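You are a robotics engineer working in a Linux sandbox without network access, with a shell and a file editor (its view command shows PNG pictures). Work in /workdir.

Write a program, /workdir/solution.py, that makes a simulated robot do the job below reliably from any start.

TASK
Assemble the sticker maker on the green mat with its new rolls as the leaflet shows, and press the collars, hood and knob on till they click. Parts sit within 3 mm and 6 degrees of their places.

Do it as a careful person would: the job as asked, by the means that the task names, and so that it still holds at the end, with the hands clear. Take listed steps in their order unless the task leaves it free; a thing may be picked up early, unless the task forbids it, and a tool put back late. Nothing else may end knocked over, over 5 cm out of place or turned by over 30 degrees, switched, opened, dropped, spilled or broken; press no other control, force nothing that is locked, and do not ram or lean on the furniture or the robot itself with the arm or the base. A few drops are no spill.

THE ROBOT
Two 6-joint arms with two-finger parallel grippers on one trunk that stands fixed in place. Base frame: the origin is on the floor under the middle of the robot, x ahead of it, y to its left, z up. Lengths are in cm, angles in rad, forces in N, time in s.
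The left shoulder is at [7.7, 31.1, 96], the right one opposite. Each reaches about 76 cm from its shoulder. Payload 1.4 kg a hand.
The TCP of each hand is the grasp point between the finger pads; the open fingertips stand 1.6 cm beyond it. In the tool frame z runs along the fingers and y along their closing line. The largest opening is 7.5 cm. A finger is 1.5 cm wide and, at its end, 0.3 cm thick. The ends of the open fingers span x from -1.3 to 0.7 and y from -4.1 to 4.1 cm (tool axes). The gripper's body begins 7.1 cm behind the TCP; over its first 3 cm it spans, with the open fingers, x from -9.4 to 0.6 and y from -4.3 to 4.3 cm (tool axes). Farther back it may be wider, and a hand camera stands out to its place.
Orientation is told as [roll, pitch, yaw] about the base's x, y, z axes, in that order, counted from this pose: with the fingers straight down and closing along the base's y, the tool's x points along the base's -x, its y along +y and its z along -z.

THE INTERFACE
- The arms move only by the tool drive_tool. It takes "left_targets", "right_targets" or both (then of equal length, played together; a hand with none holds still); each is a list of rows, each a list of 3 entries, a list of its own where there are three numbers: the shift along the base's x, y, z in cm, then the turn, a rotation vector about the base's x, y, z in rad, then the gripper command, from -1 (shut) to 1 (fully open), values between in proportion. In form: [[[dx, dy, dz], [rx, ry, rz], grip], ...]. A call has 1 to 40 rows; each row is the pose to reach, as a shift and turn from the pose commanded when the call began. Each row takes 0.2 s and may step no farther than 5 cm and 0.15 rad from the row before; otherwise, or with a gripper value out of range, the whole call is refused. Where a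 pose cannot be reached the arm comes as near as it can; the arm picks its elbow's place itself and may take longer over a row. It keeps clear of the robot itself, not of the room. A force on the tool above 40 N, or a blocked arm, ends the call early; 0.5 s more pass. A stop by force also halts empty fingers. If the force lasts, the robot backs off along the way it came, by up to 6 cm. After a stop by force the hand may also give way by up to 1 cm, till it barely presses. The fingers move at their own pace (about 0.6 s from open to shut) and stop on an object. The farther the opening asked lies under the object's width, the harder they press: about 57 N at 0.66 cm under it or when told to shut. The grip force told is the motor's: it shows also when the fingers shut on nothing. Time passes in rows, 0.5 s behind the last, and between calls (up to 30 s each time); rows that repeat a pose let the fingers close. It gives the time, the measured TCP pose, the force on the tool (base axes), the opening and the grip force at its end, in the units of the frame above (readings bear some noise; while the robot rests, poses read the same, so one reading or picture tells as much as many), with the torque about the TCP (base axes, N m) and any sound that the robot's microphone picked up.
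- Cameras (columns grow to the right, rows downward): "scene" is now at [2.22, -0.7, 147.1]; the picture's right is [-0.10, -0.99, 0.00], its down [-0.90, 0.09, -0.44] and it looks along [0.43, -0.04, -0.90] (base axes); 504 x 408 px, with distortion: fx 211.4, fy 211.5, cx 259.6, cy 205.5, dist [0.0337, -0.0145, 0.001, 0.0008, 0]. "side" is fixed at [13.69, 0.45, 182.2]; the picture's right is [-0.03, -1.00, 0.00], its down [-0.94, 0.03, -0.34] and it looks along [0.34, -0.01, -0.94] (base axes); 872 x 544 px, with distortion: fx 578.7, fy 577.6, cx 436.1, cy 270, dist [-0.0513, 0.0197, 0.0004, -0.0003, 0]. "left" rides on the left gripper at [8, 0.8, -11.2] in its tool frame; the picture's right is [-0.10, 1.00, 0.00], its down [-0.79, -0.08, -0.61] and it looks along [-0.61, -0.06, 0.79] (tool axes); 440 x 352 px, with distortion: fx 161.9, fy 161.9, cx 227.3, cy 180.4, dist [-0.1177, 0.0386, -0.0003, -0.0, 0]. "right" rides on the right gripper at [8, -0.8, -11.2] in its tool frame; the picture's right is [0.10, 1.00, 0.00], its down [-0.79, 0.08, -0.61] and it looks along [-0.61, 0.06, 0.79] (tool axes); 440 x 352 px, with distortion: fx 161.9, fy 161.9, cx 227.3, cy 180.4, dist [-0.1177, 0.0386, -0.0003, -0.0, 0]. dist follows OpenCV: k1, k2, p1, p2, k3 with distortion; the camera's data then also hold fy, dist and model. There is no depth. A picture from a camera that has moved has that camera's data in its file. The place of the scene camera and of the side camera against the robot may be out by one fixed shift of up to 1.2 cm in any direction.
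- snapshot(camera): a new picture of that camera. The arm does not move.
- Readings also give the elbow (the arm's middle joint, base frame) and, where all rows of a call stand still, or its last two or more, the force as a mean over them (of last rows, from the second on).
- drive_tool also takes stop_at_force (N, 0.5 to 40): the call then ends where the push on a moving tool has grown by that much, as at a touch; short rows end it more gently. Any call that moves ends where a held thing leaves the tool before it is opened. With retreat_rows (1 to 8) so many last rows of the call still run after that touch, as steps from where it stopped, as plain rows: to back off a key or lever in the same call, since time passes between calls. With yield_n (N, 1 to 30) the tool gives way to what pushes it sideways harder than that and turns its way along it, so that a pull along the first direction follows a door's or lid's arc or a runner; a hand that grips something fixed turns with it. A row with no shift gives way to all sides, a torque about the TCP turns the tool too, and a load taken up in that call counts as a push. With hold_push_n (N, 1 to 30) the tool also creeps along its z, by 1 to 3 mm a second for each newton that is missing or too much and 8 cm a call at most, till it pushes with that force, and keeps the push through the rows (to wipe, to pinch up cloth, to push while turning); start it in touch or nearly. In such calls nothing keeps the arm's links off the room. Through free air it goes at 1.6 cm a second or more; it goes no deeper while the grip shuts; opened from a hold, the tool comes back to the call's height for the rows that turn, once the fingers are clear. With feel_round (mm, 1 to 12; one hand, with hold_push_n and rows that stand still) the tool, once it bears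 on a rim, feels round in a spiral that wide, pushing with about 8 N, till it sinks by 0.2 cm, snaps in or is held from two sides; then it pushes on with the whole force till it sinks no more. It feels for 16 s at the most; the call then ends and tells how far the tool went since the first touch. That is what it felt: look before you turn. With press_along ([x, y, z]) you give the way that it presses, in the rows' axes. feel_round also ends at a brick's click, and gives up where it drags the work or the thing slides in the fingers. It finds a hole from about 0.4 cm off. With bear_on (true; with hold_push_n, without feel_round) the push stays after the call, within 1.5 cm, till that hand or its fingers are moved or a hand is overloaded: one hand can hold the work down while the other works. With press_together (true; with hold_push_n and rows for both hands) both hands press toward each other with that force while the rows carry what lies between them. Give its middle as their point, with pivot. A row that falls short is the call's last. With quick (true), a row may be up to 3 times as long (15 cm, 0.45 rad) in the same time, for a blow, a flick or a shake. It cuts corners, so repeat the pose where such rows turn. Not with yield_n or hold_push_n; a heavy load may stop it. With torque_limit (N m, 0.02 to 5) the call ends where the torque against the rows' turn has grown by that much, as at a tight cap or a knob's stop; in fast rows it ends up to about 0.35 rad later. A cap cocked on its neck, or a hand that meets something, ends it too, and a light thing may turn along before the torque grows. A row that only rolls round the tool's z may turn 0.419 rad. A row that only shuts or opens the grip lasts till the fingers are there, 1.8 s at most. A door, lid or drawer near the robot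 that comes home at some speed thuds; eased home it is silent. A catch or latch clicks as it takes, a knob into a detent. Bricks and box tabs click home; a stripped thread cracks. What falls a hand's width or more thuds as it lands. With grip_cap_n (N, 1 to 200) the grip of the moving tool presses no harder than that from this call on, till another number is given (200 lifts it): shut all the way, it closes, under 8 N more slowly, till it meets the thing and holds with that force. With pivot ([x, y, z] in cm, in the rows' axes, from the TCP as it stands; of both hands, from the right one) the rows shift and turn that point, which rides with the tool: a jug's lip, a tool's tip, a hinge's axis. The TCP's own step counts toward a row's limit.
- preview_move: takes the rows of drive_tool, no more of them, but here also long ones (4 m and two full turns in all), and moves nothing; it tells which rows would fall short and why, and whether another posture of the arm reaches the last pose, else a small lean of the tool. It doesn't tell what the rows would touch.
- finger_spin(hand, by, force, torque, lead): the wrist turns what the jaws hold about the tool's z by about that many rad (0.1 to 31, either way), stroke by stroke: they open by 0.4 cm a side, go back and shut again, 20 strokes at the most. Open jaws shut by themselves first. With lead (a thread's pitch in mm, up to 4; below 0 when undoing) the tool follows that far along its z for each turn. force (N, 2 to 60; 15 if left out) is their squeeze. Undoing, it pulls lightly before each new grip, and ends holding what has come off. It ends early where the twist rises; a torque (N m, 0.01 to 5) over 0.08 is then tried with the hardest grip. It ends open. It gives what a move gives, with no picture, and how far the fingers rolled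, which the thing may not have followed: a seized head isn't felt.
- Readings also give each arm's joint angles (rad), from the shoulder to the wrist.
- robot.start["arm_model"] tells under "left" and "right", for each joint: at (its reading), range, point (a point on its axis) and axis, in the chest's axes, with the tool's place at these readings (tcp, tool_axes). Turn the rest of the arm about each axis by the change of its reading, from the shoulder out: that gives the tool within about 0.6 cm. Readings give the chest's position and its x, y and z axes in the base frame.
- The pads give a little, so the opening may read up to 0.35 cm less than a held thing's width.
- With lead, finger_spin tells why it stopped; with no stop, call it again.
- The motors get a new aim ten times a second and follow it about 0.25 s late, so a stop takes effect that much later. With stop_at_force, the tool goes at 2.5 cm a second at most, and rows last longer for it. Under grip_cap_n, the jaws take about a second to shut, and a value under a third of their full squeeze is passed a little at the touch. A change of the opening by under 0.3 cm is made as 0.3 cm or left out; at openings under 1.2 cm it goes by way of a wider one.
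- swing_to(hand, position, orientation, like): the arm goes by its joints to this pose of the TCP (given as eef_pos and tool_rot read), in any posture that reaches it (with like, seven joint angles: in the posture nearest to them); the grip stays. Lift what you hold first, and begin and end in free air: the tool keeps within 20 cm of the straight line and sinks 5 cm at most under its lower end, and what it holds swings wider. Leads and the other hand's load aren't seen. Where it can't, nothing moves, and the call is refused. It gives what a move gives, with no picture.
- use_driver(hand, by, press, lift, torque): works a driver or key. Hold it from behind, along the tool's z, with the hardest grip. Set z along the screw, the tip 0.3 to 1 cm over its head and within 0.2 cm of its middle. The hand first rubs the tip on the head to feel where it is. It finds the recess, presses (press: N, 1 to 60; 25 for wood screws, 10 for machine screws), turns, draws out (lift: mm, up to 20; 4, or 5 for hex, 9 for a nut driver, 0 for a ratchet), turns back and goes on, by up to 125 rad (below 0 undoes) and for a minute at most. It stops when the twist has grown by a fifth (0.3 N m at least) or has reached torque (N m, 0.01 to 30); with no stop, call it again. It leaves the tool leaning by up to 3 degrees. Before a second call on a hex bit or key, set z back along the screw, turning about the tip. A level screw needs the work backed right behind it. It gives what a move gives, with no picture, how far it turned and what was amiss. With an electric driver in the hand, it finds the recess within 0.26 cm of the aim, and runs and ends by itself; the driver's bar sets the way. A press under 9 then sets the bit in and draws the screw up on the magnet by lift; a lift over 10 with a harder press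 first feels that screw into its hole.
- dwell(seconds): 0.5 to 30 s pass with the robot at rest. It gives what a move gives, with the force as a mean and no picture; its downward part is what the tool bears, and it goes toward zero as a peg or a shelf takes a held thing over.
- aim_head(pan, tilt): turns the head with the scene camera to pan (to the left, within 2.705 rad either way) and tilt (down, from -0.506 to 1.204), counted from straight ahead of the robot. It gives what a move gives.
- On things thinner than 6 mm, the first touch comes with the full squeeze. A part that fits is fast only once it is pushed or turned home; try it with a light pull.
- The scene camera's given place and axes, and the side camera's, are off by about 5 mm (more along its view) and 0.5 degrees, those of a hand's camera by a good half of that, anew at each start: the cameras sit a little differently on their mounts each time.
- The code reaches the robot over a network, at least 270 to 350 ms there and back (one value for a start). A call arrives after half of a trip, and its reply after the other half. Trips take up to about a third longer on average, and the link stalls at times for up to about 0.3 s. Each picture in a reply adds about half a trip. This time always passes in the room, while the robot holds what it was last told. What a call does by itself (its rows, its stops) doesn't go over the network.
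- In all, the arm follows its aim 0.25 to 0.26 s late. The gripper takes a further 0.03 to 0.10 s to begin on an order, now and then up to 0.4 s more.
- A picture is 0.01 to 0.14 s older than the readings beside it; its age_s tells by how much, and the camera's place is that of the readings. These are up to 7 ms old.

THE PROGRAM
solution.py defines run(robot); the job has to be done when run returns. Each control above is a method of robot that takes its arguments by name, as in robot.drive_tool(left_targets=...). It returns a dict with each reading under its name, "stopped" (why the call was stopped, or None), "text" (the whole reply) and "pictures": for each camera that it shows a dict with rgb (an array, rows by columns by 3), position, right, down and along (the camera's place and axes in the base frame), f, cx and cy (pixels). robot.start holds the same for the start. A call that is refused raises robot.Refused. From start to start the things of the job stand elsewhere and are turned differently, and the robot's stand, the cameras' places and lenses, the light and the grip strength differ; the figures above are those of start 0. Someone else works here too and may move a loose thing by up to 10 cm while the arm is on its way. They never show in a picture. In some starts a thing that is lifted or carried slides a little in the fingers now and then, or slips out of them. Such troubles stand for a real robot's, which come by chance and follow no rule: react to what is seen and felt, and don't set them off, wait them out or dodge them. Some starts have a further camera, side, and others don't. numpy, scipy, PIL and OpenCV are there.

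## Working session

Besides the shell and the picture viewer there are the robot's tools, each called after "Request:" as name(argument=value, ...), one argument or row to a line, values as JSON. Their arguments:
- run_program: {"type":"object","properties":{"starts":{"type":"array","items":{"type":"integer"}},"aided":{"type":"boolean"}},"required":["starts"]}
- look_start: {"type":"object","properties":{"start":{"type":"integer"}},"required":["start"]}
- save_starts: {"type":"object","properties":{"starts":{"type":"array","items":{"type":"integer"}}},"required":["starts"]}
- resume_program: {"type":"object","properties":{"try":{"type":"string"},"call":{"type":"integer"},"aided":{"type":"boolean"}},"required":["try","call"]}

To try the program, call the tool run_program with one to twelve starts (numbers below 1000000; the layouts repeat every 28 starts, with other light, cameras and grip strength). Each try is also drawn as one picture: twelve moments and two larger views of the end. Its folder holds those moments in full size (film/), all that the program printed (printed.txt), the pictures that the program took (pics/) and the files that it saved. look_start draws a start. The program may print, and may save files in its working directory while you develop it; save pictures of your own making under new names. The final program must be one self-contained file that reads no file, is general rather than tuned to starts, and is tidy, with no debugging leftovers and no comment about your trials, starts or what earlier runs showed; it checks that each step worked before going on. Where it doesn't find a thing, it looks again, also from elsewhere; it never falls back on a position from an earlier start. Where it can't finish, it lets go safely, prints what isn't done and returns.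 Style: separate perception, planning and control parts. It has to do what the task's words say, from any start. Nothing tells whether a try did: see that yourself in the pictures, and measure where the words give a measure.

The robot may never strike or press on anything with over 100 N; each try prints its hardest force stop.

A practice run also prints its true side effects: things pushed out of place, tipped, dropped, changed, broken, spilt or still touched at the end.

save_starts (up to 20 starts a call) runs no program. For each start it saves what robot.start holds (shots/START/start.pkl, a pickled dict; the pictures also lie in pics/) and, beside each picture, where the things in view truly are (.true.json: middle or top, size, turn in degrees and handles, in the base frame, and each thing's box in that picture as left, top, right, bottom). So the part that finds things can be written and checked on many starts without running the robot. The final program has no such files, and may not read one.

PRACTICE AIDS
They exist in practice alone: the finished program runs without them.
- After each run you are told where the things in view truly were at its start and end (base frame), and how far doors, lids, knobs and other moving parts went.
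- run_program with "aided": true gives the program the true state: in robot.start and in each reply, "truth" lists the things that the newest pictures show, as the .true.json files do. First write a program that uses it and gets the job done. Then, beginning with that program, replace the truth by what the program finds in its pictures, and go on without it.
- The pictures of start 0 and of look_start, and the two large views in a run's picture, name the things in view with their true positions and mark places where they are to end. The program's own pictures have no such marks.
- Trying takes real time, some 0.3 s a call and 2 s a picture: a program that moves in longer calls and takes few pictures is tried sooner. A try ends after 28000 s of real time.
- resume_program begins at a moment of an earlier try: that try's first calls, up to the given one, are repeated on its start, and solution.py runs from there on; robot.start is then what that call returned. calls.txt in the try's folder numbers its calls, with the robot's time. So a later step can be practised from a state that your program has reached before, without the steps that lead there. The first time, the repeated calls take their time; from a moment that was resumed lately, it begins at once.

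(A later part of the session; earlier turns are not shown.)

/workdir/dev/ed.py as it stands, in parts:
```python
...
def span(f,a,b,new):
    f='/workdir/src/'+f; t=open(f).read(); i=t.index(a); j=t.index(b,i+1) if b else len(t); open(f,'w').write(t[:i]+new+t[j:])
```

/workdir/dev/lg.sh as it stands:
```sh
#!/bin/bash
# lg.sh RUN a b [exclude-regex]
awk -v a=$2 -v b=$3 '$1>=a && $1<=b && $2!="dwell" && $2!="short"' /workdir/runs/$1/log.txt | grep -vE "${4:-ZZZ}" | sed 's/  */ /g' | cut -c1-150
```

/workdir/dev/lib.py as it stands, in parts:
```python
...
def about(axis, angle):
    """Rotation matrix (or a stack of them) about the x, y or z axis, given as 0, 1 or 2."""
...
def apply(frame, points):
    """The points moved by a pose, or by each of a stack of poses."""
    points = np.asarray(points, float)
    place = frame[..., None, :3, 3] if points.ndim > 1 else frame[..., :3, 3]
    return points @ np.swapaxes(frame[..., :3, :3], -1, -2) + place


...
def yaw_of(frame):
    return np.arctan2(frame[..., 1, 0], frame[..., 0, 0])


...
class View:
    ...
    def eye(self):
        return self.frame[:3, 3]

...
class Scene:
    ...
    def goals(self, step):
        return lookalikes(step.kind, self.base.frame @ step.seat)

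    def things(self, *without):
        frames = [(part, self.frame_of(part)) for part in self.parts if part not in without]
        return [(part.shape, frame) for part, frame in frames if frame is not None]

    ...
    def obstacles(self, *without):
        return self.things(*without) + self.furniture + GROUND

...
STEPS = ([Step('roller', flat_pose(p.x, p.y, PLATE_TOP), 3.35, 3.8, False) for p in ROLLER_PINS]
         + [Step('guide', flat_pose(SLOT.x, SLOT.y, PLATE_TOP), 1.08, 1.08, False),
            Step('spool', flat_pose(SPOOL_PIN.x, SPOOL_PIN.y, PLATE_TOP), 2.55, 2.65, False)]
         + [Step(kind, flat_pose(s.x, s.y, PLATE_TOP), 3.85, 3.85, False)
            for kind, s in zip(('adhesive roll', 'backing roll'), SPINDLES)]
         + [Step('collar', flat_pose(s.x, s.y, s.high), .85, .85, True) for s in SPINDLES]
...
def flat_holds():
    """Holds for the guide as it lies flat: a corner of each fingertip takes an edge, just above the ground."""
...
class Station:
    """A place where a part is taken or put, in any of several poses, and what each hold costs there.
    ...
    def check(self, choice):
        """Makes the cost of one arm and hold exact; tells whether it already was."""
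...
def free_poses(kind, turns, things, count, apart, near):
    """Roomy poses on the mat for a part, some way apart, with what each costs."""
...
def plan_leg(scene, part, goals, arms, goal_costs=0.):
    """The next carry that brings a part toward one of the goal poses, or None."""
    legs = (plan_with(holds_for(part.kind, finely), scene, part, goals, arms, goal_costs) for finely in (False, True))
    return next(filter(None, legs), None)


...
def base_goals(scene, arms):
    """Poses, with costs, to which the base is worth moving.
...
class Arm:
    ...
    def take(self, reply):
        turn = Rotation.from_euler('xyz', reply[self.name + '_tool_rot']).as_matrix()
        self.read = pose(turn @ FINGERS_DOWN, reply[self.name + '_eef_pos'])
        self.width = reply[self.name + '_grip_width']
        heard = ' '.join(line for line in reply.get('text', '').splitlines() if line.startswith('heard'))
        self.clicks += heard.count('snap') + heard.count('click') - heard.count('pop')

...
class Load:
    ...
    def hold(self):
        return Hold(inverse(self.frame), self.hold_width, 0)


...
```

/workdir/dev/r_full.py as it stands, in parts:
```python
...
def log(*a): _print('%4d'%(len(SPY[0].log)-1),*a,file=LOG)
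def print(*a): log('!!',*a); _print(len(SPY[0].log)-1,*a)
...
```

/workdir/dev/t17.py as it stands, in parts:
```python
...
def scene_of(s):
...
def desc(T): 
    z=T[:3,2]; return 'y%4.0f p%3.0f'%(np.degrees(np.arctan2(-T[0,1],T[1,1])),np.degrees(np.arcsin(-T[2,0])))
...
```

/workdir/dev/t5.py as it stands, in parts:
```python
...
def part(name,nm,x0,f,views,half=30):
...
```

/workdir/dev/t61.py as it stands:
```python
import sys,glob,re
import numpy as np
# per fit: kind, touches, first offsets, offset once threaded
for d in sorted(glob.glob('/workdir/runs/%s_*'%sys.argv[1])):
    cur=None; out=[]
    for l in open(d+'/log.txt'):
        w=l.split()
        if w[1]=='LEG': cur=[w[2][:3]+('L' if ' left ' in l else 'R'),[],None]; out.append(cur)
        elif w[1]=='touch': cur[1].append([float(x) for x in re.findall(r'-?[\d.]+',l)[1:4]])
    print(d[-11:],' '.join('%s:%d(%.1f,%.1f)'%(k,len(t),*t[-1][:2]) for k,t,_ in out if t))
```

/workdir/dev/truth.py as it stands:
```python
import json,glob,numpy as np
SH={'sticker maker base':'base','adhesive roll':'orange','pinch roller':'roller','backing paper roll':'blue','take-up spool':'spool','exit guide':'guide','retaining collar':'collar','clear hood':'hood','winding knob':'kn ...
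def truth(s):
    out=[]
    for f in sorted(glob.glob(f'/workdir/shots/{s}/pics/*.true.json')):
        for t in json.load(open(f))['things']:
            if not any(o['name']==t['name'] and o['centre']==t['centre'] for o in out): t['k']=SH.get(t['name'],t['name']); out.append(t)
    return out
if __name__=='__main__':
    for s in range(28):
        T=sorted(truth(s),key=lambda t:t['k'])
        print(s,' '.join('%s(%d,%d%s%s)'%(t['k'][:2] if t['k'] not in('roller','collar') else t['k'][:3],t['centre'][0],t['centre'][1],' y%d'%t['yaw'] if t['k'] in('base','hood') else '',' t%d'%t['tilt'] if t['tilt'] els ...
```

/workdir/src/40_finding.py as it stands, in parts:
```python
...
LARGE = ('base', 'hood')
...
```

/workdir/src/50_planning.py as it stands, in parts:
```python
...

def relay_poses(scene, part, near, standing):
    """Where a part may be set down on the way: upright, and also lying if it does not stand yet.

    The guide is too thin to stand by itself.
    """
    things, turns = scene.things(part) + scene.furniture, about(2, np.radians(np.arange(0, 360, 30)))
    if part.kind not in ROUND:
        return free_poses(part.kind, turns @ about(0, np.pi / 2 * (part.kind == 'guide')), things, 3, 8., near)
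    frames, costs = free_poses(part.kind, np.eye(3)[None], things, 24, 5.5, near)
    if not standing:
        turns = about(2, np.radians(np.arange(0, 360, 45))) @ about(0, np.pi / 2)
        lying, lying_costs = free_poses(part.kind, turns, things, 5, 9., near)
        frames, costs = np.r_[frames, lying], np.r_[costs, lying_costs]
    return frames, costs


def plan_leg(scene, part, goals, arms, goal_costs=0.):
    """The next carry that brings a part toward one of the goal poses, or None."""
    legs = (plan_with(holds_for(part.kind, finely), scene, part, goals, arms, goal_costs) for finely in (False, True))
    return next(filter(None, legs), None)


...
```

```bash
cd /workdir/dev; cat t46.py; cat t17.py | head -30
```

```text
from t17 import *
def st(leg,T):
    q=leg.arm.model.joints(T@leg.hold.frame); return 'p%.0f e%.2f'%(np.degrees(np.arccos(-(T@leg.hold.frame)[2,2])),q[2]),q[2],wrist_lever(q,leg.arm.side)
def one(s):
    sc,arms,mat=scene_of(s); t0=time.time(); out='%d: base %s'%(s,apply(mat,sc.base.frame[:3,3])[:2].round())
    goals,costs=base_goals(sc,arms); leg=plan_leg(sc,sc.base,goals,arms,costs) if len(goals) else None
    if leg: out+=' ->%s (%s c%.0f)'%(apply(mat,leg.put[:3,3])[:2].round(),st(leg,leg.take)[0],leg.cost); sc.base.frame=leg.put
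    elif len(goals): out+=' NOLEG'
    n=0
    for step in STEPS:
        for it in range(6):
            c=[(plan_leg(sc,p,sc.goals(step),arms),p) for p in sc.loose(step.kind) if p.kind in ROUND and not is_upright(p.frame)]
            c=[x for x in c if x[0]]
            if not c: break
            leg,p=c[0]; n+=1; a,b=st(leg,leg.take),st(leg,leg.put); out+=' <%s %s %s t%.0f>'%(step.kind[:3],a[0],b[0],np.degrees(tilt_of(leg.put)))
            p.frame=leg.put if tilt_of(leg.put)>1 else flat_pose(*leg.put[:2,3],0,yaw_of(leg.put))
    for step in STEPS:
        for it in range(4):
            goals=lookalikes(step.kind,sc.base.frame@step.seat)
            c=[(plan_leg(sc,p,goals,arms),p) for p in sc.parts if p.kind==step.kind and p.seat is None]
            c=[x for x in c if x[0]]
            if not c: out+=' [%s FAIL]'%step.kind; p=[p for p in sc.parts if p.kind==step.kind and p.seat is None][0]; p.seat=step.seat; p.frame=None; break
            leg,p=min(c,key=lambda x:x[0].cost); n+=1
            a,b=st(leg,leg.take),st(leg,leg.put)
            if a[1]<.68: out+=' |%s take %s'%(step.kind[:3],a[0])
            if b[1]<.68 or leg.last and step.clicks and b[2]>7.5: out+=' |%s put %s L%.0f'%(step.kind[:3],b[0],b[2])
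            if leg.last: p.seat=step.seat; p.frame=None; break
            p.frame=leg.put if tilt_of(leg.put)>1 else flat_pose(*leg.put[:2,3],0,yaw_of(leg.put))
    return out+'  legs %d %.0fs'%(n,time.time()-t0)
if __name__=='__main__':
    from multiprocessing import Pool
    for o in Pool(2).imap(one,[int(a) for a in sys.argv[1:]] or range(28)): print(o,flush=True)
from tools import *
from truth import truth
class A: pass
def scene_of(s):
    T=truth(s); g=[t for t in T if t['k']=='guide'][0]; m=[t for t in T if t['k']=='mat']
    mat=flat_pose(*m[0]['centre'],np.radians(m[0]['yaw']+90)) if m else flat_pose(g['centre'][0]+10.5,g['centre'][1]+6,74.9)
    sc=Scene(); used=[]
    for p in sc.parts:
        t=[t for t in T if KIND.get(t['name'])==p.kind and id(t) not in used][0]; used.append(id(t)); c=apply(inverse(mat),t['centre'])
        R=about(2,np.radians(t['yaw'])-yaw_of(mat))
        if t['tilt']>3:
            k=np.argmax(abs(c[:2])-MAT_HALF); R=rotation(np.radians(t['tilt'])*np.cross(UP,np.eye(3)[k]*np.sign(c[k])))
            p.frame=pose(R,c-R@middle_of(p.kind))
        else: p.frame=pose(R,[c[0],c[1],0])
    sc.furniture.append(([Box(1.,0,1.,21,-1,30)],pose(about(1,.38),(24.5 if s in(4,9) else 22,-8,-.9))))
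    sc.furniture+=[([TRUNK],inverse(mat)),([HOLDER],flat_pose(-10.5,-6,0,np.pi/2))]
    arms=[]
    for n,sd in SIDES.items():
        a=A(); a.name=n; a.side=sd; a.shunned=[]; a.model=ArmModel(sd,mat); a.shoulder=apply(inverse(mat),shoulder(sd)); arms.append(a)
    return sc,arms,mat
def desc(T): 
    z=T[:3,2]; return 'y%4.0f p%3.0f'%(np.degrees(np.arctan2(-T[0,1],T[1,1])),np.degrees(np.arcsin(-T[2,0])))
def one(s):
    sc,arms,mat=scene_of(s); out='%d:'%s; t0=time.time()
    for st in STEPS:
        for it in range(4):
            goals=lookalikes(st.kind,sc.base.frame@st.seat)
            c=[(plan_leg(sc,p,goals,arms),p) for p in sc.parts if p.kind==st.kind and p.seat is None]
            c=[x for x in c if x[0]]
            if not c: out+=' [%s FAIL]'%st.kind; p=[p for p in sc.parts if p.kind==st.kind and p.seat is None][0]; p.seat=st.seat; p.frame=None; break
```

```bash
cd /workdir/dev; cat > t66.py <<'E'
from t17 import *
def one(s):
    out='%d:'%s; rng=np.random.default_rng(s)
    for trial in range(4):
        sc,arms,mat=scene_of(s); t0=time.time()
        for p,st in zip([p for p in sc.parts if p.kind=='roller'],STEPS): p.seat,p.frame=st.seat,None
        g=sc.parts[2]; fr,_=free_poses('guide',(about(2,rng.uniform(0,6.28))@about(0,np.pi/2))[None],sc.things(g)+sc.furniture,5,5.,np.array([-5,-3.,0]))
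        g.frame=fr[rng.integers(len(fr))]; out+=' |'
        for it in range(5):
            leg=plan_leg(sc,g,sc.goals(STEPS[2]),arms)
            if not leg: out+=' FAIL'; break
            out+=' (%s %s>%s c%.0f)'%(leg.arm.name[0],desc(leg.take@leg.hold.frame),desc(leg.put@leg.hold.frame),leg.cost)
            if leg.last: break
            g.frame=leg.put
        out+=' %.0fs'%(time.time()-t0)
    return out.replace('  ',' ')
if __name__=='__main__':
    from multiprocessing import Pool
    for o in Pool(2).imap(one,[0,1,2,3,5,7,12,20]): print(o,flush=True)
E
python t66.py
```

```text
0: | FAIL 5s | FAIL 1s | FAIL 1s | FAIL 1s
1: | (r y 94 p -2>y 90 p -2 c16) (r y 90 p-30>y -0 p 60 c9) 2s | (l y -38 p-30>y -0 p 60 c9) 0s | (l y-109 p-30>y -0 p 60 c9) 0s | (l y 62 p-30>y -0 p 60 c9) 0s
2: | (l y  4 p -2>y -90 p -2 c16) (l y -90 p-30>y -0 p 60 c9) 2s | (r y 23 p 6>y 60 p 6 c16) (l y-120 p-30>y -0 p 60 c9) 2s | (l y -57 p -6>y -90 p -6 c16) (l y -90 p-30>y -0 p 60 c9) 2s | (r y 172 p-30>y -0 p 60 c10) 1s
3: | (r y -59 p-30>y 76 p 60 c11) 0s | (l y 18 p 46>y 76 p-44 c9) 0s | (l y -61 p 2>y -0 p 2 c16) (l y -0 p 46>y 76 p-44 c9) 2s | (l y-114 p 50>y 76 p-40 c9) 1s
5: | (r y 20 p 6>y 90 p 6 c17) (l y -90 p-30>y -66 p 60 c10) 2s | (l y -85 p 2>y -90 p 2 c17) (l y 90 p-30>y -66 p 60 c11) 1s | (l y 13 p 2>y 60 p 2 c17) (l y 60 p-30>y -66 p 60 c10) 1s | (l y 48 p-30>y -66 p 60 c10) 0s
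7: | (r y 135 p-30>y -0 p 60 c9) 0s | (l y  9 p -2>y -90 p -2 c16) (l y 90 p-30>y -0 p 60 c9) 2s | (l y -9 p 2>y 30 p 2 c16) (l y 30 p-30>y -0 p 60 c9) 1s | (l y 44 p 2>y -90 p 2 c16) (l y 90 p-30>y -0 p 60 c9) 2s
12: | (r y  0 p 10>y 90 p 10 c16) (r y 90 p-30>y -0 p 60 c9) 2s | (r y -22 p 14>y 90 p 14 c17) (r y 90 p-30>y -0 p 60 c9) 1s | (l y -25 p -2>y 60 p -2 c16) (l y 60 p-30>y -0 p 60 c9) 1s | (l y -7 p -2>y 60 p -2 c16) (l y 60 p-30>y -0 p 60 c9) 1s
20: | (l y 11 p-30>y -30 p 60 c11) 0s | (r y 134 p 46>y 150 p-44 c10) 0s | (l y -82 p -6>y 30 p -6 c17) (r y 30 p 50>y 150 p-40 c10) 3s | (r y 116 p 46>y 150 p-44 c10) 0s
```

```bash
cd /workdir/dev; cat > t67.py <<'E'
from t17 import *
for s in range(28):
    sc,arms,mat=scene_of(s)
    goals,costs=base_goals(sc,arms); leg=plan_leg(sc,sc.base,goals,arms,costs) if len(goals) else None
    if leg: sc.base.frame=leg.put
    for p,st in zip([p for p in sc.parts if p.kind=='roller'],STEPS): p.seat,p.frame=st.seat,None
    H=flat_holds(); S=Station('guide',sc.goals(STEPS[2]),arms,H,sc.obstacles(sc.parts[2])); a=np.isfinite(S.costs).sum()
    for c in np.ndindex(S.costs.shape):
        if np.isfinite(S.costs[c]): S.check(c)
    print(s,apply(mat,sc.goals(STEPS[2])[0][:3,3])[:2].round(),np.degrees(yaw_of(mat@sc.base.frame)).round(),a,np.isfinite(S.costs).sum(),S.costs.min().round(1),end=' | ')
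E
python t67.py
```

```text
0 [63. -8.] -1.0 0 0 inf | 1 [42. -3.] -90.0 2 2 1.9 | 2 [ 41. -10.] -90.0 2 2 1.9 | 3 [44. 12.] 166.0 8 4 1.1 | 4 [ 52. -13.] -90.0 2 2 1.9 | 5 [49.  3.] 25.0 1 1 3.2 | 6 [46.  8.] 177.0 8 5 1.2 | 7 [47. -7.] -89.0 2 2 1.9 | 8 [45.  3.] -121.0 8 0 inf | 9 [61. 14.] -92.0 1 0 inf | 10 [54. -3.] 100.0 2 2 3.2 | 11 [42. -1.] -90.0 2 2 1.9 | 12 [42. -8.] -90.0 2 2 1.9 | 13 [54.  4.] 110.0 2 2 3.2 | 14 [ 46. -20.] -89.0 2 0 inf | 15 [47. -2.] -91.0 2 2 1.9 | 16 [ 47. -18.] -90.0 2 2 2.0 | 17 [44.  6.] 93.0 2 2 3.2 | 18 [52. -3.] -90.0 2 2 1.9 | 19 [57.  4.] 49.0 1 1 3.2 | 20 [50.  3.] 60.0 8 5 2.2 | 21 [53.  0.] -40.0 1 1 1.9 | 22 [ 52. -18.] -91.0 2 2 1.9 | 23 [51. -7.] -92.0 2 2 1.9 | 24 [47.  1.] -88.0 2 2 1.9 | 25 [56.  3.] 98.0 2 2 3.2 | 26 [47. -9.] -88.0 2 1 2.0 | 27 [52. -1.] -1.0 12 1 3.3 | 
```

```bash
cd /workdir/dev; cat > /tmp/e.py <<'E'
from ed import *
A,S,F,P,H='60_arm.py','70_skills.py','40_finding.py','50_planning.py','30_shapes.py'
span(P,"def relay_poses(","def plan_leg",'''def relay_poses(scene, part, near, standing):
    """Where a part may be set down on the way, with costs: upright, and also lying if it does not stand yet.

    The thin guide falls over easily, so it is rather laid flat.
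    """
    things, turns = scene.things(part) + scene.furniture, about(2, np.radians(np.arange(0, 360, 30)))
    if part.kind in LARGE:
        return free_poses(part.kind, turns, things, 3, 8., near)
    if part.kind == 'guide':
        frames, costs = free_poses(part.kind, np.r_[turns[:6], turns @ about(0, np.pi / 2)], things, 3, 8., near)
        return frames, costs + 12 * frames[:, 2, 2]
    frames, costs = free_poses(part.kind, np.eye(3)[None], things, 24, 5.5, near)
    if not standing:
        turns = about(2, np.radians(np.arange(0, 360, 45))) @ about(0, np.pi / 2)
        lying, lying_costs = free_poses(part.kind, turns, things, 5, 9., near)
        frames, costs = np.r_[frames, lying], np.r_[costs, lying_costs]
    return frames, costs


''')
E
PYTHONPATH=. python /tmp/e.py && python build.py r_full.py && sed -i 's/\[0,1,2,3,5,7,12,20\]/[0,8,9,14]/' t66.py && python t66.py && python t46.py 2>&1 | grep -c FAIL; python t46.py 3 4 9 13 17 | cut -c1-250
```

```text
2276 lines
0: | (r y -41 p 46>y -90 p-44 c30) (r y -0 p 50>y -16 p 50 c9) 2s | FAIL 1s | (r y 96 p 50>y 120 p-40 c30) (r y 30 p 55>y -16 p 55 c9) 1s | FAIL 1s
8: | (l y 28 p 6>y-120 p 6 c16) (r y 60 p 46>y 150 p-44 c9) 3s | (l y 25 p 2>y -90 p 2 c16) (r y 90 p 50>y 150 p-40 c9) 1s | (r y 14 p 50>y 150 p-40 c13) 1s | (l y 51 p -2>y -90 p -2 c16) (r y 90 p 50>y 150 p-40 c9) 2s
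9: | (r y 43 p 2>y -60 p 2 c16) (r y 120 p-30>y -0 p 60 c9) 1s | (r y 127 p-30>y -0 p 60 c9) 1s | (l y 10 p 26>y -60 p 26 c17) (r y 120 p-30>y -0 p 60 c9) 1s | (l y-121 p-26>y 120 p-26 c21) (l y 120 p-30>y -0 p 60 c9) 2s
14: | (l y 29 p 50>y-150 p-40 c25) (r y 30 p 5>y -0 p 5 c5) 2s | (r y 163 p-30>y -0 p 60 c26) (r y -0 p 5>y -0 p 5 c5) 3s | (r y 39 p 50>y -90 p-40 c26) (r y -90 p -0>y -0 p -0 c5) 3s | (r y -73 p -6>y 60 p -6 c32) (r y 60 p 50>y -90 p-40 c25) (r y -90 p -0>y -0 p -0 c5) 4s
0
3: base [54.  6.] ->[49.  9.] (p14 e0.80 c5) <col p23 e0.88 p54 e2.03 t6>  legs 11 13s
4: base [54. -7.] <rol p25 e2.05 p59 e2.15 t6> <spo p40 e0.53 p35 e1.76 t90> <spo p30 e1.07 p60 e2.16 t0> <adh p34 e0.73 p50 e1.86 t0>  legs 14 13s
9: base [58.  6.] ->[63. 20.] (p30 e1.13 c10) <kno p53 e0.42 p55 e1.49 t20> |col put p35 e0.75 L9 |hoo put p38 e1.25 L11 |kno put p40 e0.75 L10  legs 12 15s
13: base [54. -2.] <adh p13 e1.76 p5 e1.68 t0> <kno p10 e2.43 p15 e1.19 t0> |col put p30 e0.76 L8  legs 13 14s
17: base [43.  0.] <rol p5 e1.76 p5 e2.10 t90> <rol p55 e2.16 p35 e1.84 t0> <spo p26 e0.92 p25 e2.46 t90> <spo p35 e1.48 p55 e2.26 t0> <col p9 e0.82 p55 e1.99 t0>  legs 15 20s
```

Request:
run_program(
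  starts=[4,9,25,3,13,16],
  aided=true,
)

```text
start 4: the program ran to its end; ended at 915 s after 483 calls; force stops 0; side effects: none; picture: runs/042_start4/film.png
truly, at the start (base frame, cm): sticker maker base middle [53.5, -7.0, 77.8], turned -90.0 degrees; adhesive roll middle [67.4, 22.6, 76.5], turned 106.0 degrees; pinch roller middle [30.9, -2.7, 75.0], turned 90.0 degrees; backing paper roll middle [65.5, 15.0, 76.8], turned 177.0 degrees; pinch roller middle [46.4, 24.5, 76.8], turned -47.0 degrees; take-up spool middle [71.0, -7.9, 76.1], turned -88.0 degrees; exit guide middle [39.5, -13.0, 76.9], turned -90.0 degrees; retaining collar middle [34.3, 22.0, 75.4], turned 85.0 degrees; retaining collar middle [39.7, 20.8, 75.4], turned -105.0 degrees; clear hood middle [59.8, -31.4, 78.5], turned -78.0 degrees; winding knob middle [35.4, -30.8, 75.8], turned 160.0 degrees; green project board middle [50.0, -7.0, 74.9], turned -90.0 degrees
truly, at the end (base frame, cm): sticker maker base middle [52.2, -6.3, 77.8], turned -83.0 degrees; adhesive roll middle [55.0, -0.9, 77.8], turned 36.0 degrees; pinch roller middle [53.5, -7.4, 77.8], turned -30.0 degrees; backing paper roll middle [48.5, -1.7, 77.8], turned 156.0 degrees; pinch roller middle [51.4, -7.6, 77.8], turned -25.0 degrees; take-up spool middle [56.4, -11.3, 79.2], turned -70.0 degrees; exit guide middle [51.4, -12.0, 77.9], turned -83.0 degrees; retaining collar middle [54.9, -0.9, 80.3], turned 96.0 degrees; retaining collar middle [48.4, -1.7, 80.3], turned -123.0 degrees; clear hood middle [52.3, -6.2, 79.6], turned -83.0 degrees; winding knob middle [56.4, -11.3, 82.3], turned -178.0 degrees
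127 The adhesive roll is no longer where it was.
127 Note: the adhesive roll has been moved.
284 Note: the base is not where it was.
483 LEFT []

start 9: the program ran to its end; ended at 765 s after 439 calls; force stops 0; side effects: none; picture: runs/042_start9/film.png
truly, at the start (base frame, cm): sticker maker base middle [58.2, 6.1, 77.8], turned -92.0 degrees; adhesive roll middle [59.3, 34.4, 76.8], turned -92.0 degrees; pinch roller middle [41.0, 21.3, 76.8], turned 120.0 degrees; backing paper roll middle [51.6, 23.0, 76.8], turned 26.0 degrees; pinch roller middle [49.1, 31.3, 76.8], turned 121.0 degrees; take-up spool middle [43.0, 7.8, 78.2], turned -27.0 degrees; exit guide middle [44.0, 0.7, 76.9], turned -92.0 degrees; retaining collar middle [43.8, 16.5, 75.4], turned 158.0 degrees; retaining collar middle [42.3, 30.3, 75.4], turned -144.0 degrees; clear hood middle [62.2, -18.9, 78.5], turned -138.0 degrees; winding knob middle [71.6, 3.6, 75.5], turned -118.0 degrees; green project board middle [54.7, 6.3, 74.9], turned -92.0 degrees
truly, at the end (base frame, cm): sticker maker base middle [62.0, 20.0, 77.8], turned -92.0 degrees; adhesive roll middle [65.5, 25.0, 77.8], turned -95.0 degrees; pinch roller middle [61.0, 18.9, 77.8], turned 142.0 degrees; backing paper roll middle [58.9, 25.2, 77.8], turned 24.0 degrees; pinch roller middle [63.1, 18.8, 77.8], turned 107.0 degrees; take-up spool middle [65.2, 14.5, 79.2], turned 5.0 degrees; exit guide middle [60.3, 14.6, 77.9], turned -92.0 degrees; retaining collar middle [65.5, 25.0, 80.3], turned 153.0 degrees; retaining collar middle [58.9, 25.2, 80.3], turned -150.0 degrees; clear hood middle [62.0, 20.1, 79.6], turned -92.0 degrees; winding knob middle [65.2, 14.5, 82.3], turned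 172.0 degrees
65 Note: there is no room to take the knob as it lies.
439 LEFT []

start 25: the program ran to its end; ended at 847 s after 453 calls; force stops 0; side effects: none; picture: runs/042_start25/film.png
truly, at the start (base frame, cm): sticker maker base middle [65.8, -3.4, 77.8], turned 83.0 degrees; adhesive roll middle [62.8, 27.6, 76.8], turned -5.0 degrees; pinch roller middle [36.4, 21.2, 75.0], turned 94.0 degrees; backing paper roll middle [59.8, 11.7, 76.8], turned -26.0 degrees; pinch roller middle [53.9, 26.3, 76.8], turned -25.0 degrees; take-up spool middle [44.9, 25.3, 78.2], turned -84.0 degrees; exit guide middle [44.5, -8.7, 76.9], turned -91.0 degrees; retaining collar middle [42.1, 14.3, 75.4], turned -140.0 degrees; retaining collar middle [46.2, -12.8, 75.4], turned -179.0 degrees; clear hood middle [51.3, -26.6, 78.5], turned -99.0 degrees; winding knob middle [39.4, -4.1, 75.8], turned 90.0 degrees; green project board middle [55.1, -2.9, 74.9], turned -91.0 degrees
truly, at the end (base frame, cm): sticker maker base middle [54.0, -3.0, 77.8], turned 96.0 degrees; adhesive roll middle [51.3, -8.4, 77.8], turned -41.0 degrees; pinch roller middle [52.8, -2.1, 77.8], turned -116.0 degrees; backing paper roll middle [57.8, -7.7, 77.8], turned -31.0 degrees; pinch roller middle [55.0, -1.8, 77.8], turned -19.0 degrees; take-up spool middle [50.0, 2.0, 79.2], turned -113.0 degrees; exit guide middle [54.9, 2.6, 77.9], turned -84.0 degrees; retaining collar middle [57.8, -7.7, 80.3], turned -151.0 degrees; retaining collar middle [51.3, -8.4, 80.3], turned -136.0 degrees; clear hood middle [54.0, -3.1, 79.6], turned 96.0 degrees; winding knob middle [50.0, 2.0, 82.3], turned 109.0 degrees
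85 Note: the right hand was stopped (stopped in row 9 (right hand): the held thing left the tool; the commanded pose is now the measured one).
85 Note: the roller slipped out of the fingers.
453 LEFT []

start 3: the program ran to its end; ended at 737 s after 397 calls; force stops 0; side effects: none; picture: runs/042_start3/film.png
truly, at the start (base frame, cm): sticker maker base middle [54.3, 5.6, 77.8], turned 166.0 degrees; adhesive roll middle [32.2, 20.5, 76.8], turned 107.0 degrees; pinch roller middle [31.7, -2.3, 76.8], turned -68.0 degrees; backing paper roll middle [50.2, 31.5, 76.8], turned 135.0 degrees; pinch roller middle [60.8, 28.9, 76.8], turned 42.0 degrees; take-up spool middle [34.3, -22.3, 78.2], turned -95.0 degrees; exit guide middle [34.5, -3.0, 76.9], turned -90.0 degrees; retaining collar middle [29.8, -9.6, 75.4], turned 5.0 degrees; retaining collar middle [61.5, 21.0, 75.1], turned 24.0 degrees; clear hood middle [51.0, -19.2, 78.5], turned -90.0 degrees; winding knob middle [40.4, -11.7, 75.8], turned -155.0 degrees; green project board middle [45.0, 3.0, 74.9], turned -90.0 degrees
truly, at the end (base frame, cm): sticker maker base middle [48.9, 9.1, 77.8], turned 166.0 degrees; adhesive roll middle [53.1, 4.7, 77.8], turned 111.0 degrees; pinch roller middle [47.5, 8.4, 77.8], turned -127.0 degrees; backing paper roll middle [54.6, 11.0, 77.8], turned 64.0 degrees; pinch roller middle [48.1, 10.4, 77.8], turned -58.0 degrees; take-up spool middle [42.8, 7.2, 79.2], turned -61.0 degrees; exit guide middle [43.9, 12.1, 77.9], turned 166.0 degrees; retaining collar middle [53.0, 4.7, 80.3], turned 35.0 degrees; retaining collar middle [54.6, 11.1, 80.3], turned -4.0 degrees; clear hood middle [49.0, 9.1, 79.6], turned 166.0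 degrees; winding knob middle [42.8, 7.2, 82.3], turned -130.0 degrees
70 Note: the hand does not get to the collar.
397 LEFT []

start 13: the program ran to its end; ended at 784 s after 409 calls; force stops 0; side effects: none; picture: runs/042_start13/film.png
truly, at the start (base frame, cm): sticker maker base middle [54.0, -1.8, 77.8], turned 110.0 degrees; adhesive roll middle [43.0, 32.0, 76.6], turned 84.0 degrees; pinch roller middle [54.6, 26.7, 76.8], turned 146.0 degrees; backing paper roll middle [46.0, 15.3, 76.8], turned -2.0 degrees; pinch roller middle [31.6, -12.2, 76.8], turned 109.0 degrees; take-up spool middle [29.6, 14.2, 78.2], turned 51.0 degrees; exit guide middle [34.5, -8.0, 76.9], turned -90.0 degrees; retaining collar middle [60.1, 19.9, 75.4], turned -82.0 degrees; retaining collar middle [51.3, 21.2, 75.4], turned -28.0 degrees; clear hood middle [49.4, -28.2, 78.5], turned 80.0 degrees; winding knob middle [28.3, -18.1, 75.5], turned -37.0 degrees; green project board middle [45.0, -2.0, 74.9], turned -90.0 degrees
truly, at the end (base frame, cm): sticker maker base middle [44.7, -2.7, 77.8], turned 113.0 degrees; adhesive roll middle [43.7, -8.6, 77.8], turned -62.0 degrees; pinch roller middle [45.2, -1.3, 77.8], turned 172.0 degrees; backing paper roll middle [49.7, -6.1, 77.8], turned -6.0 degrees; pinch roller middle [43.3, -2.0, 77.8], turned 82.0 degrees; take-up spool middle [39.4, 1.1, 79.2], turned 44.0 degrees; exit guide middle [44.0, 3.0, 77.9], turned -67.0 degrees; retaining collar middle [49.7, -6.0, 80.3], turned -137.0 degrees; retaining collar middle [43.6, -8.6, 80.3], turned -61.0 degrees; clear hood middle [44.7, -2.7, 79.6], turned 113.0 degrees; winding knob middle [39.4, 1.1, 82.3], turned 32.0 degrees
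164 The guide has slid in the fingers.
409 LEFT []

start 16: the program ran to its end; ended at 946 s after 466 calls; force stops 1, the hardest at 40 N; side effects: none; picture: runs/042_start16/film.png
truly, at the start (base frame, cm): sticker maker base middle [48.5, -12.0, 77.8], turned -90.0 degrees; adhesive roll middle [48.7, 8.6, 76.8], turned 140.0 degrees; pinch roller middle [58.9, -2.2, 76.8], turned 32.0 degrees; backing paper roll middle [62.4, 6.4, 76.5], turned -124.0 degrees; pinch roller middle [55.3, 10.6, 76.8], turned -101.0 degrees; take-up spool middle [29.1, -36.7, 78.2], turned 12.0 degrees; exit guide middle [34.5, -18.0, 76.9], turned -90.0 degrees; retaining collar middle [39.2, 14.6, 75.4], turned -118.0 degrees; retaining collar middle [42.8, 18.9, 75.4], turned -2.0 degrees; clear hood middle [51.1, -37.1, 78.5], turned -143.0 degrees; winding knob middle [29.8, -23.7, 75.8], turned -54.0 degrees; green project board middle [45.0, -12.0, 74.9], turned -90.0 degrees
truly, at the end (base frame, cm): sticker maker base middle [48.5, -12.2, 77.8], turned -90.0 degrees; adhesive roll middle [51.9, -7.2, 77.8], turned 141.0 degrees; pinch roller middle [49.6, -13.3, 77.8], turned 23.0 degrees; backing paper roll middle [45.2, -7.2, 77.8], turned 133.0 degrees; pinch roller middle [47.6, -13.4, 77.8], turned -126.0 degrees; take-up spool middle [52.0, -17.6, 79.2], turned 5.0 degrees; exit guide middle [47.0, -17.8, 77.9], turned -90.0 degrees; retaining collar middle [51.9, -7.1, 80.3], turned -146.0 degrees; retaining collar middle [45.3, -7.1, 80.3], turned -22.0 degrees; clear hood middle [40.1, -4.9, 79.6], turned -24.0 degrees; winding knob middle [29.8, -23.7, 75.8], turned -55.0 degrees
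253 The collar is no longer where it was.
253 Note: the collar has been moved.
344 Note: the base is not where it was.
367 Note: the right hand was stopped (stopped in row 5 (right hand): the force on the tool passed its limit at 40 N (the readings are from after the stop); the commanded pose is now the measured one).
387 Note: the hood is not where it was.
465 Cannot go on: the base is not to be found
466 LEFT ['hood', 'knob']
```

```bash
cd /workdir/dev; python t61.py 042; ./lg.sh 042_start16 318 400 | cut -c1-170
```

```text
042_start13 rolR:1(0.2,-0.7) rolL:2(0.7,-0.3) guiL:4(-0.5,0.5) spoL:2(-0.4,-0.6) adhR:4(-0.3,-0.3) bacL:2(-0.9,0.1) colL:2(0.2,-0.4) colL:2(0.0,-0.6) hooR:3(0.2,1.0) knoR:3(0.3,0.5)
042_start16 rolR:2(-0.2,-0.5) rolR:1(0.9,-0.1) guiR:1(0.3,-0.4) spoR:1(0.1,0.2) adhR:1(0.3,-0.2) bacR:7(0.5,-0.8) colR:1(0.3,-0.3) colL:4(0.2,0.3)
042_start25 rolR:2(0.1,-0.5) rolL:2(-0.2,-0.4) guiL:1(-0.3,0.1) spoL:6(0.6,0.5) adhL:2(0.2,0.7) bacL:2(0.3,0.6) colR:2(-0.2,0.3) colR:2(0.4,0.5) hooR:1(-0.0,0.6) knoL:5(-0.4,0.8)
/042_start3 rolL:2(-0.4,0.0) rolL:3(-0.3,0.0) guiL:3(-0.5,-0.2) spoR:1(-0.7,-0.3) adhL:1(-0.3,-0.2) bacL:1(-0.4,-0.7) colL:2(0.1,0.5) colL:1(0.5,-0.6) hooR:2(0.1,-0.9) knoR:2(-0.2,-0.2)
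/042_start4 rolR:2(1.1,0.1) rolL:2(0.7,0.0) guiR:1(0.1,0.4) spoR:1(0.1,-0.5) adhL:4(0.9,1.9) bacL:4(-1.0,0.7) colR:3(0.2,2.0) colL:2(0.0,-0.1) hooR:2(0.0,0.9) knoR:5(-1.8,-0.4)
/042_start9 rolL:2(0.4,-0.2) rolL:2(-0.5,0.2) guiL:3(0.4,-0.1) spoL:3(-1.6,-0.5) adhL:4(0.6,-1.2) bacL:3(-0.4,-0.1) colL:2(-0.2,0.2) colL:3(-0.7,-0.2) hooL:1(0.8,-0.1) knoL:2(-1.0,0.6)
 318 inhand w2.23 T(0.0 0.1 -0.2 t0/0) 
 318 refit base [0.1 0.0 0.0 | -0.0 0.0 0.1] 0.64 n661 
 318 touch [-1.1 -1.6 8.7 | -0.0 0.1 0.1]
 318 peck 1
 320 inhand w2.23 T(-0.2 0.2 0.2 t1/1) 
 320 refit base [-0.0 0.0 0.0 | -0.0 -0.0 -0.0] 0.67 n633 
 320 touch [0.2 0.3 2.4 | 0.4 0.0 -0.0]
 321 lowered [-0.8 0.7 2.2 | 0.4 -0.0 0.0]
 322 press 0 [-1.2, 1.1, 7.3]
 323 press 0 [-0.2, 0.5, 12.9]
 324 press 1 [-1.4, 0.7, 18.5]
 325 pressed [-0.7 0.2 0.3 | -0.3 -0.2 -0.1]
 327 LEG hood right c4.3 w3.9 take y-53 p6 [ 6.11 -25.1 ] t0 put y0 p6 [ 3.42 -0.05] t0 
 330 refit hood [-0.3 0.1 0.0 | -0.0 -0.0 -0.0] 0.40 n272 T(0.2 -0.1 0.0 t0/0) 
 332 refit hood [0.2 -0.2 -0.0 | -0.0 -0.0 0.1] 0.38 n270 T(-0.0 0.0 0.0 t0/0) 
 335 refit hood [-0.0 -0.1 0.0 | -0.0 -0.0 0.0] 0.37 n255 T(0.0 0.1 0.0 t0/0) 
 335 grasp [-1.0 -0.1 -0.5 | -0.0 0.2 0.0]
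 337 held [0.2 -0.2 -0.1 | -0.0 -0.2 -0.3] [0.0 0.0 0.0 | 0.0 0.0 0.0] 3.96
 339 inhand w3.96 T(-0.4 0.2 1.0 t1/1) 
 341 inhand w3.96 T(0.3 0.0 -0.1 t0/1) 
 341 refit base [0.2 -0.1 0.0 | 0.0 -0.0 -0.0] 0.48 n940 
 344 inhand w3.96 T(0.3 0.6 0.0 t0/0) 
 344 refit base [-0.1 -0.0 0.0 | 0.0 -0.0 -0.0] 0.38 n817 
 344 !! Note: the base is not where it was.
 347 inhand w3.96 T(-0.6 -0.2 0.0 t1/1) 
 349 inhand w3.96 T(0.3 0.6 0.2 t2/2) 
 353 inhand w3.96 T(-0.7 -0.6 0.9 t2/2) 
 355 inhand w3.96 T(-0.4 0.3 -0.3 t2/2) 
 357 inhand w3.96 T(-0.3 0.5 -0.3 t1/2) 
 359 inhand w3.96 T(-0.9 -1.1 1.5 t3/3) 
 361 inhand w3.96 T(-0.1 1.2 0.5 t2/2) 
 366 inhand w3.98 T(-0.9 1.3 0.7 t5/4) 
 367 !! Note: the right hand was stopped (stopped in row 5 (right hand): the force on the tool passed its limit at 40 N (the readings are from after t
 370 inhand w4.07 T(2.5 4.1 -6.8 t8/3) 
 372 inhand w4.07 T(-1.1 5.2 -6.2 t10/2) 
 376 inhand w4.07 T(-5.4 1.3 -4.1 t10/2) 
 378 inhand w3.96 T(-1.0 0.3 -5.8 t2/1) 
 381 inhand w3.98 T(0.5 -0.9 -5.5 t3/2) 
 387 refit hood [-1.5 -2.1 -0.0 | -0.0 -0.0 3.9] 0.19 n245 T(-1.2 -11.0 11.0 t6/0) 
 387 !! Note: the hood is not where it was.
```

View /workdir/runs/042_start16/film.png

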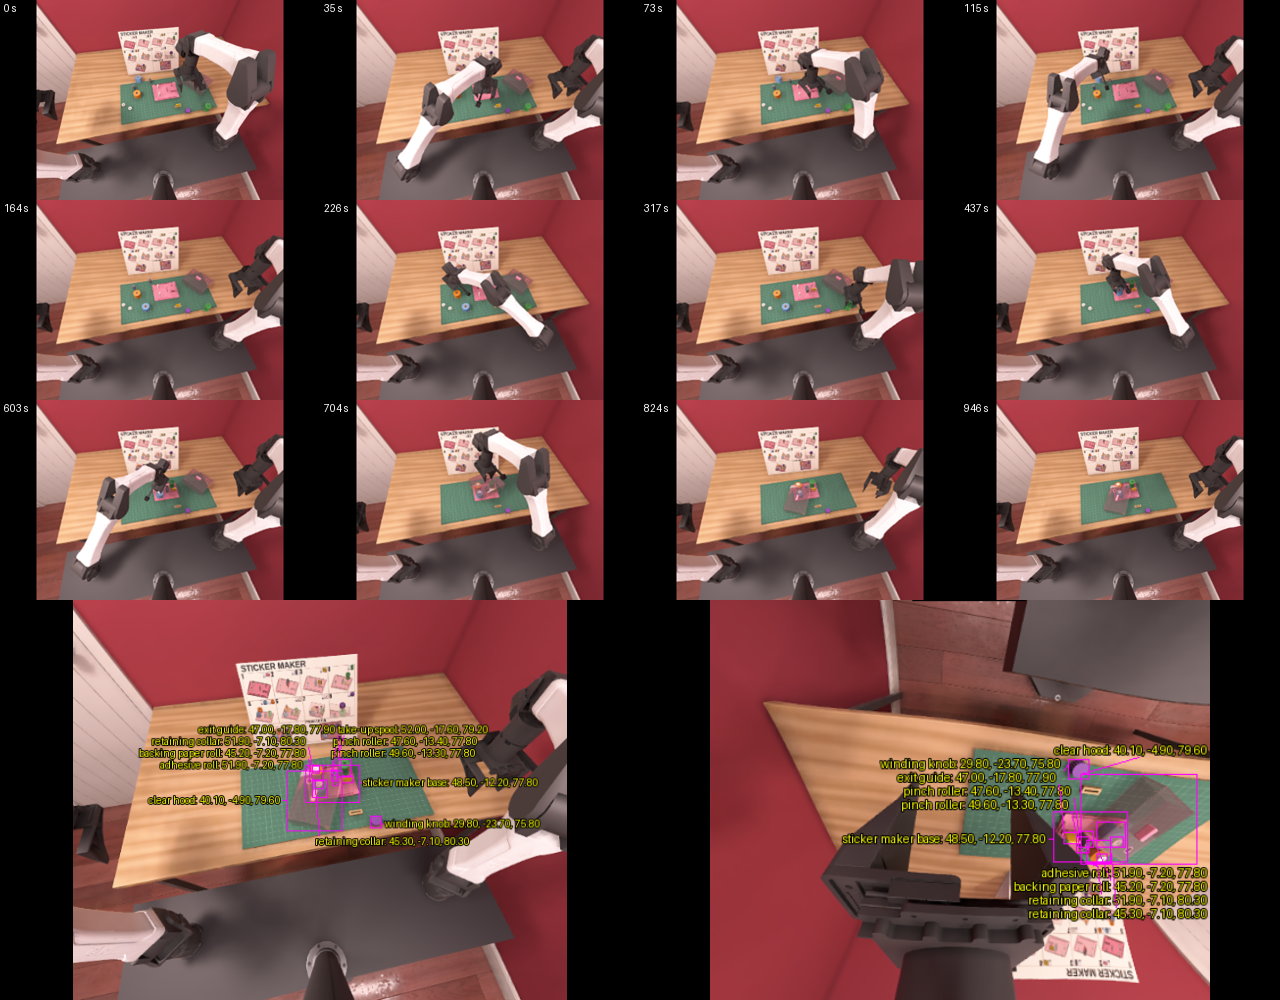

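```bash
cd /workdir/runs; for d in 03[0-9]_* 042_*; do grep -B1 "is not where it was" $d/log.txt 2>/dev/null | grep refit | sed "s/^/$d /" | cut -c1-140; done; python - <<'E'
import glob,re,collections,numpy as np
S=collections.defaultdict(list)
for d in sorted(glob.glob('/workdir/runs/039_*')+glob.glob('/workdir/runs/042_*')):
    cur=None
    for l in open(d+'/log.txt'):
        w=l.split()
        if w[1]=='LEG': cur=w[2]
        if w[1]=='refit':
            m=re.search(r'\] ([\d.]+) n(\d+)',l); S[(w[2],cur if w[2]=='base' else '')].append(float(m.group(1)))
for k,v in S.items(): print(k,len(v),np.percentile(v,[0,2,10,50,90]).round(2))
E
cd ../dev; ./lg.sh 042_start4 270 300 | cut -c1-150
```

```text
039_start18  664    refit base [-0.2 -0.2 -0.0 | 0.0 -0.0 0.5] 0.25 n646  
039_start25  328    refit base [-0.9 0.9 -0.0 | 0.0 0.0 0.4] 0.34 n579  
039_start9   80    refit knob [-1.0 -5.0 3.9 | -4.9 -8.8 2.4] 0.34 n262 T(2.8 -1.4 1.1 t22/6) 
039_start9  325    refit base [-0.8 0.0 -0.0 | 0.0 0.0 0.1] 0.16 n404  
039_start9  615    refit collar [-3.0 -3.3 0.0 | -0.0 -0.0 -0.0] 0.25 n54 T(11.0 3.3 9.2 t1/0) 
039_start9  653    refit collar [0.4 1.6 -1.5 | 1.8 2.0 0.4] 0.34 n57 T(3.2 -1.2 1.1 t2/2) 
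042_start16  344    refit base [-0.1 -0.0 0.0 | 0.0 -0.0 -0.0] 0.38 n817  
042_start16  387    refit hood [-1.5 -2.1 -0.0 | -0.0 -0.0 3.9] 0.19 n245 T(-1.2 -11.0 11.0 t6/0) 
042_start4  284    refit base [-0.2 0.4 -0.0 | -0.0 0.0 0.6] 0.26 n644  
('roller', '') 109 [0.   0.44 0.52 0.68 0.81]
('spool', '') 63 [0.42 0.46 0.54 0.68 0.74]
('collar', '') 86 [0.25 0.4  0.69 0.77 0.81]
('base', 'roller') 181 [0.52 0.57 0.59 0.67 0.72]
('guide', '') 39 [0.57 0.6  0.64 0.72 0.77]
('base', 'guide') 60 [0.34 0.5  0.52 0.64 0.74]
('base', 'spool') 53 [0.16 0.41 0.52 0.65 0.72]
('adhesive', '') 44 [0.65 0.67 0.69 0.8  0.87]
('base', 'adhesive') 56 [0.26 0.49 0.52 0.63 0.67]
('backing', '') 38 [0.59 0.6  0.62 0.77 0.83]
('base', 'backing') 55 [0.48 0.5  0.5  0.54 0.68]
('base', 'collar') 97 [0.52 0.53 0.56 0.64 0.71]
('hood', '') 47 [0.19 0.36 0.38 0.49 0.56]
('base', 'hood') 36 [0.25 0.34 0.4  0.5  0.6 ]
('knob', '') 49 [0.34 0.48 0.61 0.69 0.77]
('base', 'knob') 56 [0.3  0.36 0.37 0.45 0.51]
('base', 'base') 21 [0.52 0.52 0.52 0.6  0.68]
 271 held [-4.5 -0.0 -0.8 | -0.3 -0.5 -0.2] [0.0 0.8 0.0 | 0.2 0.0 -0.2] 4.83
 273 inhand w4.83 T(-1.6 0.1 -0.4 t1/0) 
 275 inhand w4.83 T(-2.1 0.4 -0.3 t0/1) 
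 275 refit base [-0.2 0.2 -0.0 | -0.0 -0.0 0.0] 0.62 n543 
 277 inhand w4.83 T(-2.2 0.9 -0.1 t0/0) 
 277 refit base [0.3 -0.1 -0.0 | -0.0 0.0 -0.0] 0.49 n639 
 281 inhand w4.83 T(-1.6 0.9 -0.5 t0/0) 
 281 refit base [-0.2 -0.2 0.0 | -0.0 0.0 -0.0] 0.49 n653 
 281 touch [1.1 -0.7 36.2 | -0.0 -0.4 -0.1]
 282 press 0 [2.1, -0.1, -0.1]
 284 inhand w4.83 T(-1.5 0.7 -0.2 t3/3) 
 284 refit base [-0.2 0.4 -0.0 | -0.0 0.0 0.6] 0.26 n644 
 284 !! Note: the base is not where it was.
 287 inhand w4.83 T(-0.8 1.3 0.1 t22/22) 
 289 inhand w4.83 T(-1.2 0.6 0.2 t31/31) 
 291 inhand w4.83 T(-1.4 0.4 0.5 t23/22) 
 293 inhand w4.83 T(-1.1 1.9 -0.5 t0/0) 
 293 refit base [-0.2 0.3 0.0 | -0.0 0.0 -0.1] 0.63 n624 
 295 inhand w4.83 T(-0.4 1.6 0.1 t1/0) 
 295 refit base [0.1 -0.1 0.0 | -0.0 -0.0 0.1] 0.56 n533 
 299 inhand w4.83 T(-1.0 1.6 -0.1 t1/1) 
 299 refit base [-0.1 -0.0 0.0 | -0.0 -0.0 -0.0] 0.56 n503 
 299 touch [2.7 -0.3 39.1 | -0.3 -0.7 0.0]
 299 peck 1
```

```bash
cd /workdir/dev; cat > t68.py <<'E'
import sys,glob,re
import numpy as np
E={'roller':33.5,'guide':10.8,'spool':25.5,'adhesive':38.5,'backing':38.5,'collar':8.5,'hood':7,'knob':10}
for d in sorted(glob.glob('/workdir/runs/%s_*'%sys.argv[1])):
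    out=''
    for l in open(d+'/log.txt'):
        w=l.split()
        if w[1]=='LEG' and 'relay' not in l: k=w[2]; out+='\n  %s p%s:'%(k[:3],re.findall(r'put y\S+ p(\S+)',l)[0]); on=True
        elif w[1]=='touch': t=[float(x) for x in re.findall(r'-?[\d.]+',l)[1:4]]; out+=' %.1f/%+.1f'%(np.hypot(*t[:2]),t[2]-E[k])
        elif w[1]=='peck': out+=' ^'
        elif w[1]=='lowered': on=False
        elif w[1]=='press' and on: out+=' P'
        elif w[1]=='refit' and w[2]=='base':
            t=[float(x) for x in re.findall(r'-?[\d.]+',l)[1:7]]
            if max(np.hypot(*t[:2]),1.5*abs(t[5]))>1.2 and out: out+=' B%.0f'%max(np.hypot(*t[:2]),1.5*abs(t[5]))
    print(d[-11:],out.replace('\n  ',' |'))
E
python t68.py 042
```

```text
042_start13  |rol p5: 0.7/-3.5 |rol p15: 0.8/-0.6 P 0.8/-4.4 |gui p5: 2.3/-1.8 ^ 2.7/-1.8 ^ 2.2/-2.1 ^ 0.7/-3.1 |spo p5: 0.4/-2.4 P 0.7/-5.8 |adh p15: 1.4/+0.2 P 1.6/+0.2 ^ 2.2/+0.2 ^ 0.4/-4.9 |bac p25: 0.4/-0.2 P 0.9/-8.5 |col p20: 0.6/-0.8 P 0.4/-6.0 |col p25: 0.4/-1.0 P 0.6/-7.0 |hoo p14: 2.9/+1.4 ^ 1.0/-1.3 P 1.0/-4.8 |kno p5: 1.5/+1.2 P 1.6/+1.2 ^ 0.6/-4.5
042_start16  |rol p30: 1.7/+0.0 P 0.5/-11.5 |rol p40: 0.9/-4.6 |gui p0: 0.5/-3.2 |spo p5: 0.2/-4.3 |adh p25: 0.4/-5.7 |bac p5: 1.2/-0.1 P 1.2/+0.1 ^ 1.4/+0.1 P 1.6/+0.0 ^ 1.4/+0.1 P 1.6/+0.1 ^ 0.9/-4.2 |col p20: |col p15: 0.4/-7.3 |col p20: 2.3/+0.2 ^ 1.8/+0.2 P 1.9/+0.2 ^ 0.4/-6.1 |hoo p6:
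042_start25  |bas p30: B1 |rol p25: 1.0/-0.7 P 0.5/-7.7 |rol p35: 0.3/-0.7 P 0.4/-4.3 |gui p30: 0.3/-3.6 |spo p20: 2.0/+0.6 P 2.3/+0.6 ^ 2.7/+0.6 ^ 1.3/+0.7 P 1.3/+0.8 ^ 0.8/-2.8 |adh p35: 0.5/+0.6 P B2 0.7/-11.6 |bac p45: B1 0.3/+0.1 P B2 0.7/-13.8 |col p15: 1.2/-0.6 P 0.4/-6.9 |col p25: 0.8/+0.4 P 0.6/-5.1 |hoo p22: B1 0.6/-3.6 |kno p20: B5 3.3/+0.9 ^ 0.9/+1.0 P 1.6/+0.9 ^ 0.6/+1.1 P 0.9/-7.1
/042_start3  |bas p22: |rol p10: 0.6/-1.3 P 0.4/-8.3 |rol p25: 2.0/+4.7 ^ 0.2/-1.3 P 0.3/-9.4 |gui p5: 3.0/-0.1 ^ 0.6/-2.1 P 0.5/-11.0 |spo p20: 0.8/-6.9 |adh p20: 0.4/-3.5 |bac p20: 0.8/-2.5 |col p25: 1.1/+0.1 P 0.5/-7.0 |col p20: 0.8/-0.7 P |hoo p46: 0.4/-0.5 P 0.9/-5.2 |kno p20: B1 1.5/+1.1 P 0.3/-7.5
/042_start4  |rol p20: 1.6/-0.6 P 1.1/-6.3 |rol p35: 1.5/+0.9 P 0.7/-6.8 |gui p10: 0.4/-4.3 |spo p20: 0.5/-3.7 |adh p55: 1.3/-2.3 P 2.7/+0.6 ^ 1.2/-1.7 P B4 2.1/-18.8 |bac p35: B4 2.0/+0.8 ^ 2.1/+0.8 ^ 0.1/+0.5 P B1 1.2/-11.3 |col p30: 3.5/-0.7 ^ 1.9/-2.4 P 2.0/-5.7 |col p20: 0.8/-0.3 P 0.1/-6.2 |hoo p22: 0.5/-2.1 P 0.9/-5.6 |kno p20: 1.3/+2.3 P 2.3/+2.3 ^ 3.4/+2.4 ^ 0.2/+1.6 P 1.8/-6.9
/042_start9  |bas p30: |rol p30: 0.5/-0.9 P 0.4/-5.1 |rol p25: 2.3/+4.4 ^ 0.5/-6.5 |gui p25: 3.6/+2.9 ^ 0.5/-2.0 P 0.4/-7.5 |spo p40: 5.7/+0.3 ^ 1.1/-0.8 P B5 1.7/-18.3 |adh p35: 2.7/+0.0 ^ 3.0/+0.0 ^ 1.5/-0.4 P B6 1.3/-15.1 |bac p20: 1.2/+0.2 P 1.7/+0.4 ^ 0.4/-4.7 |col p30: 2.2/+0.6 ^ 0.3/-3.5 |col p20: 2.3/+0.5 ^ 0.4/-1.1 P 0.7/-6.7 |hoo p38: 0.8/-4.5 |kno p45: B2 B2 B3 1.7/-1.8 P 1.2/-2.9
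```

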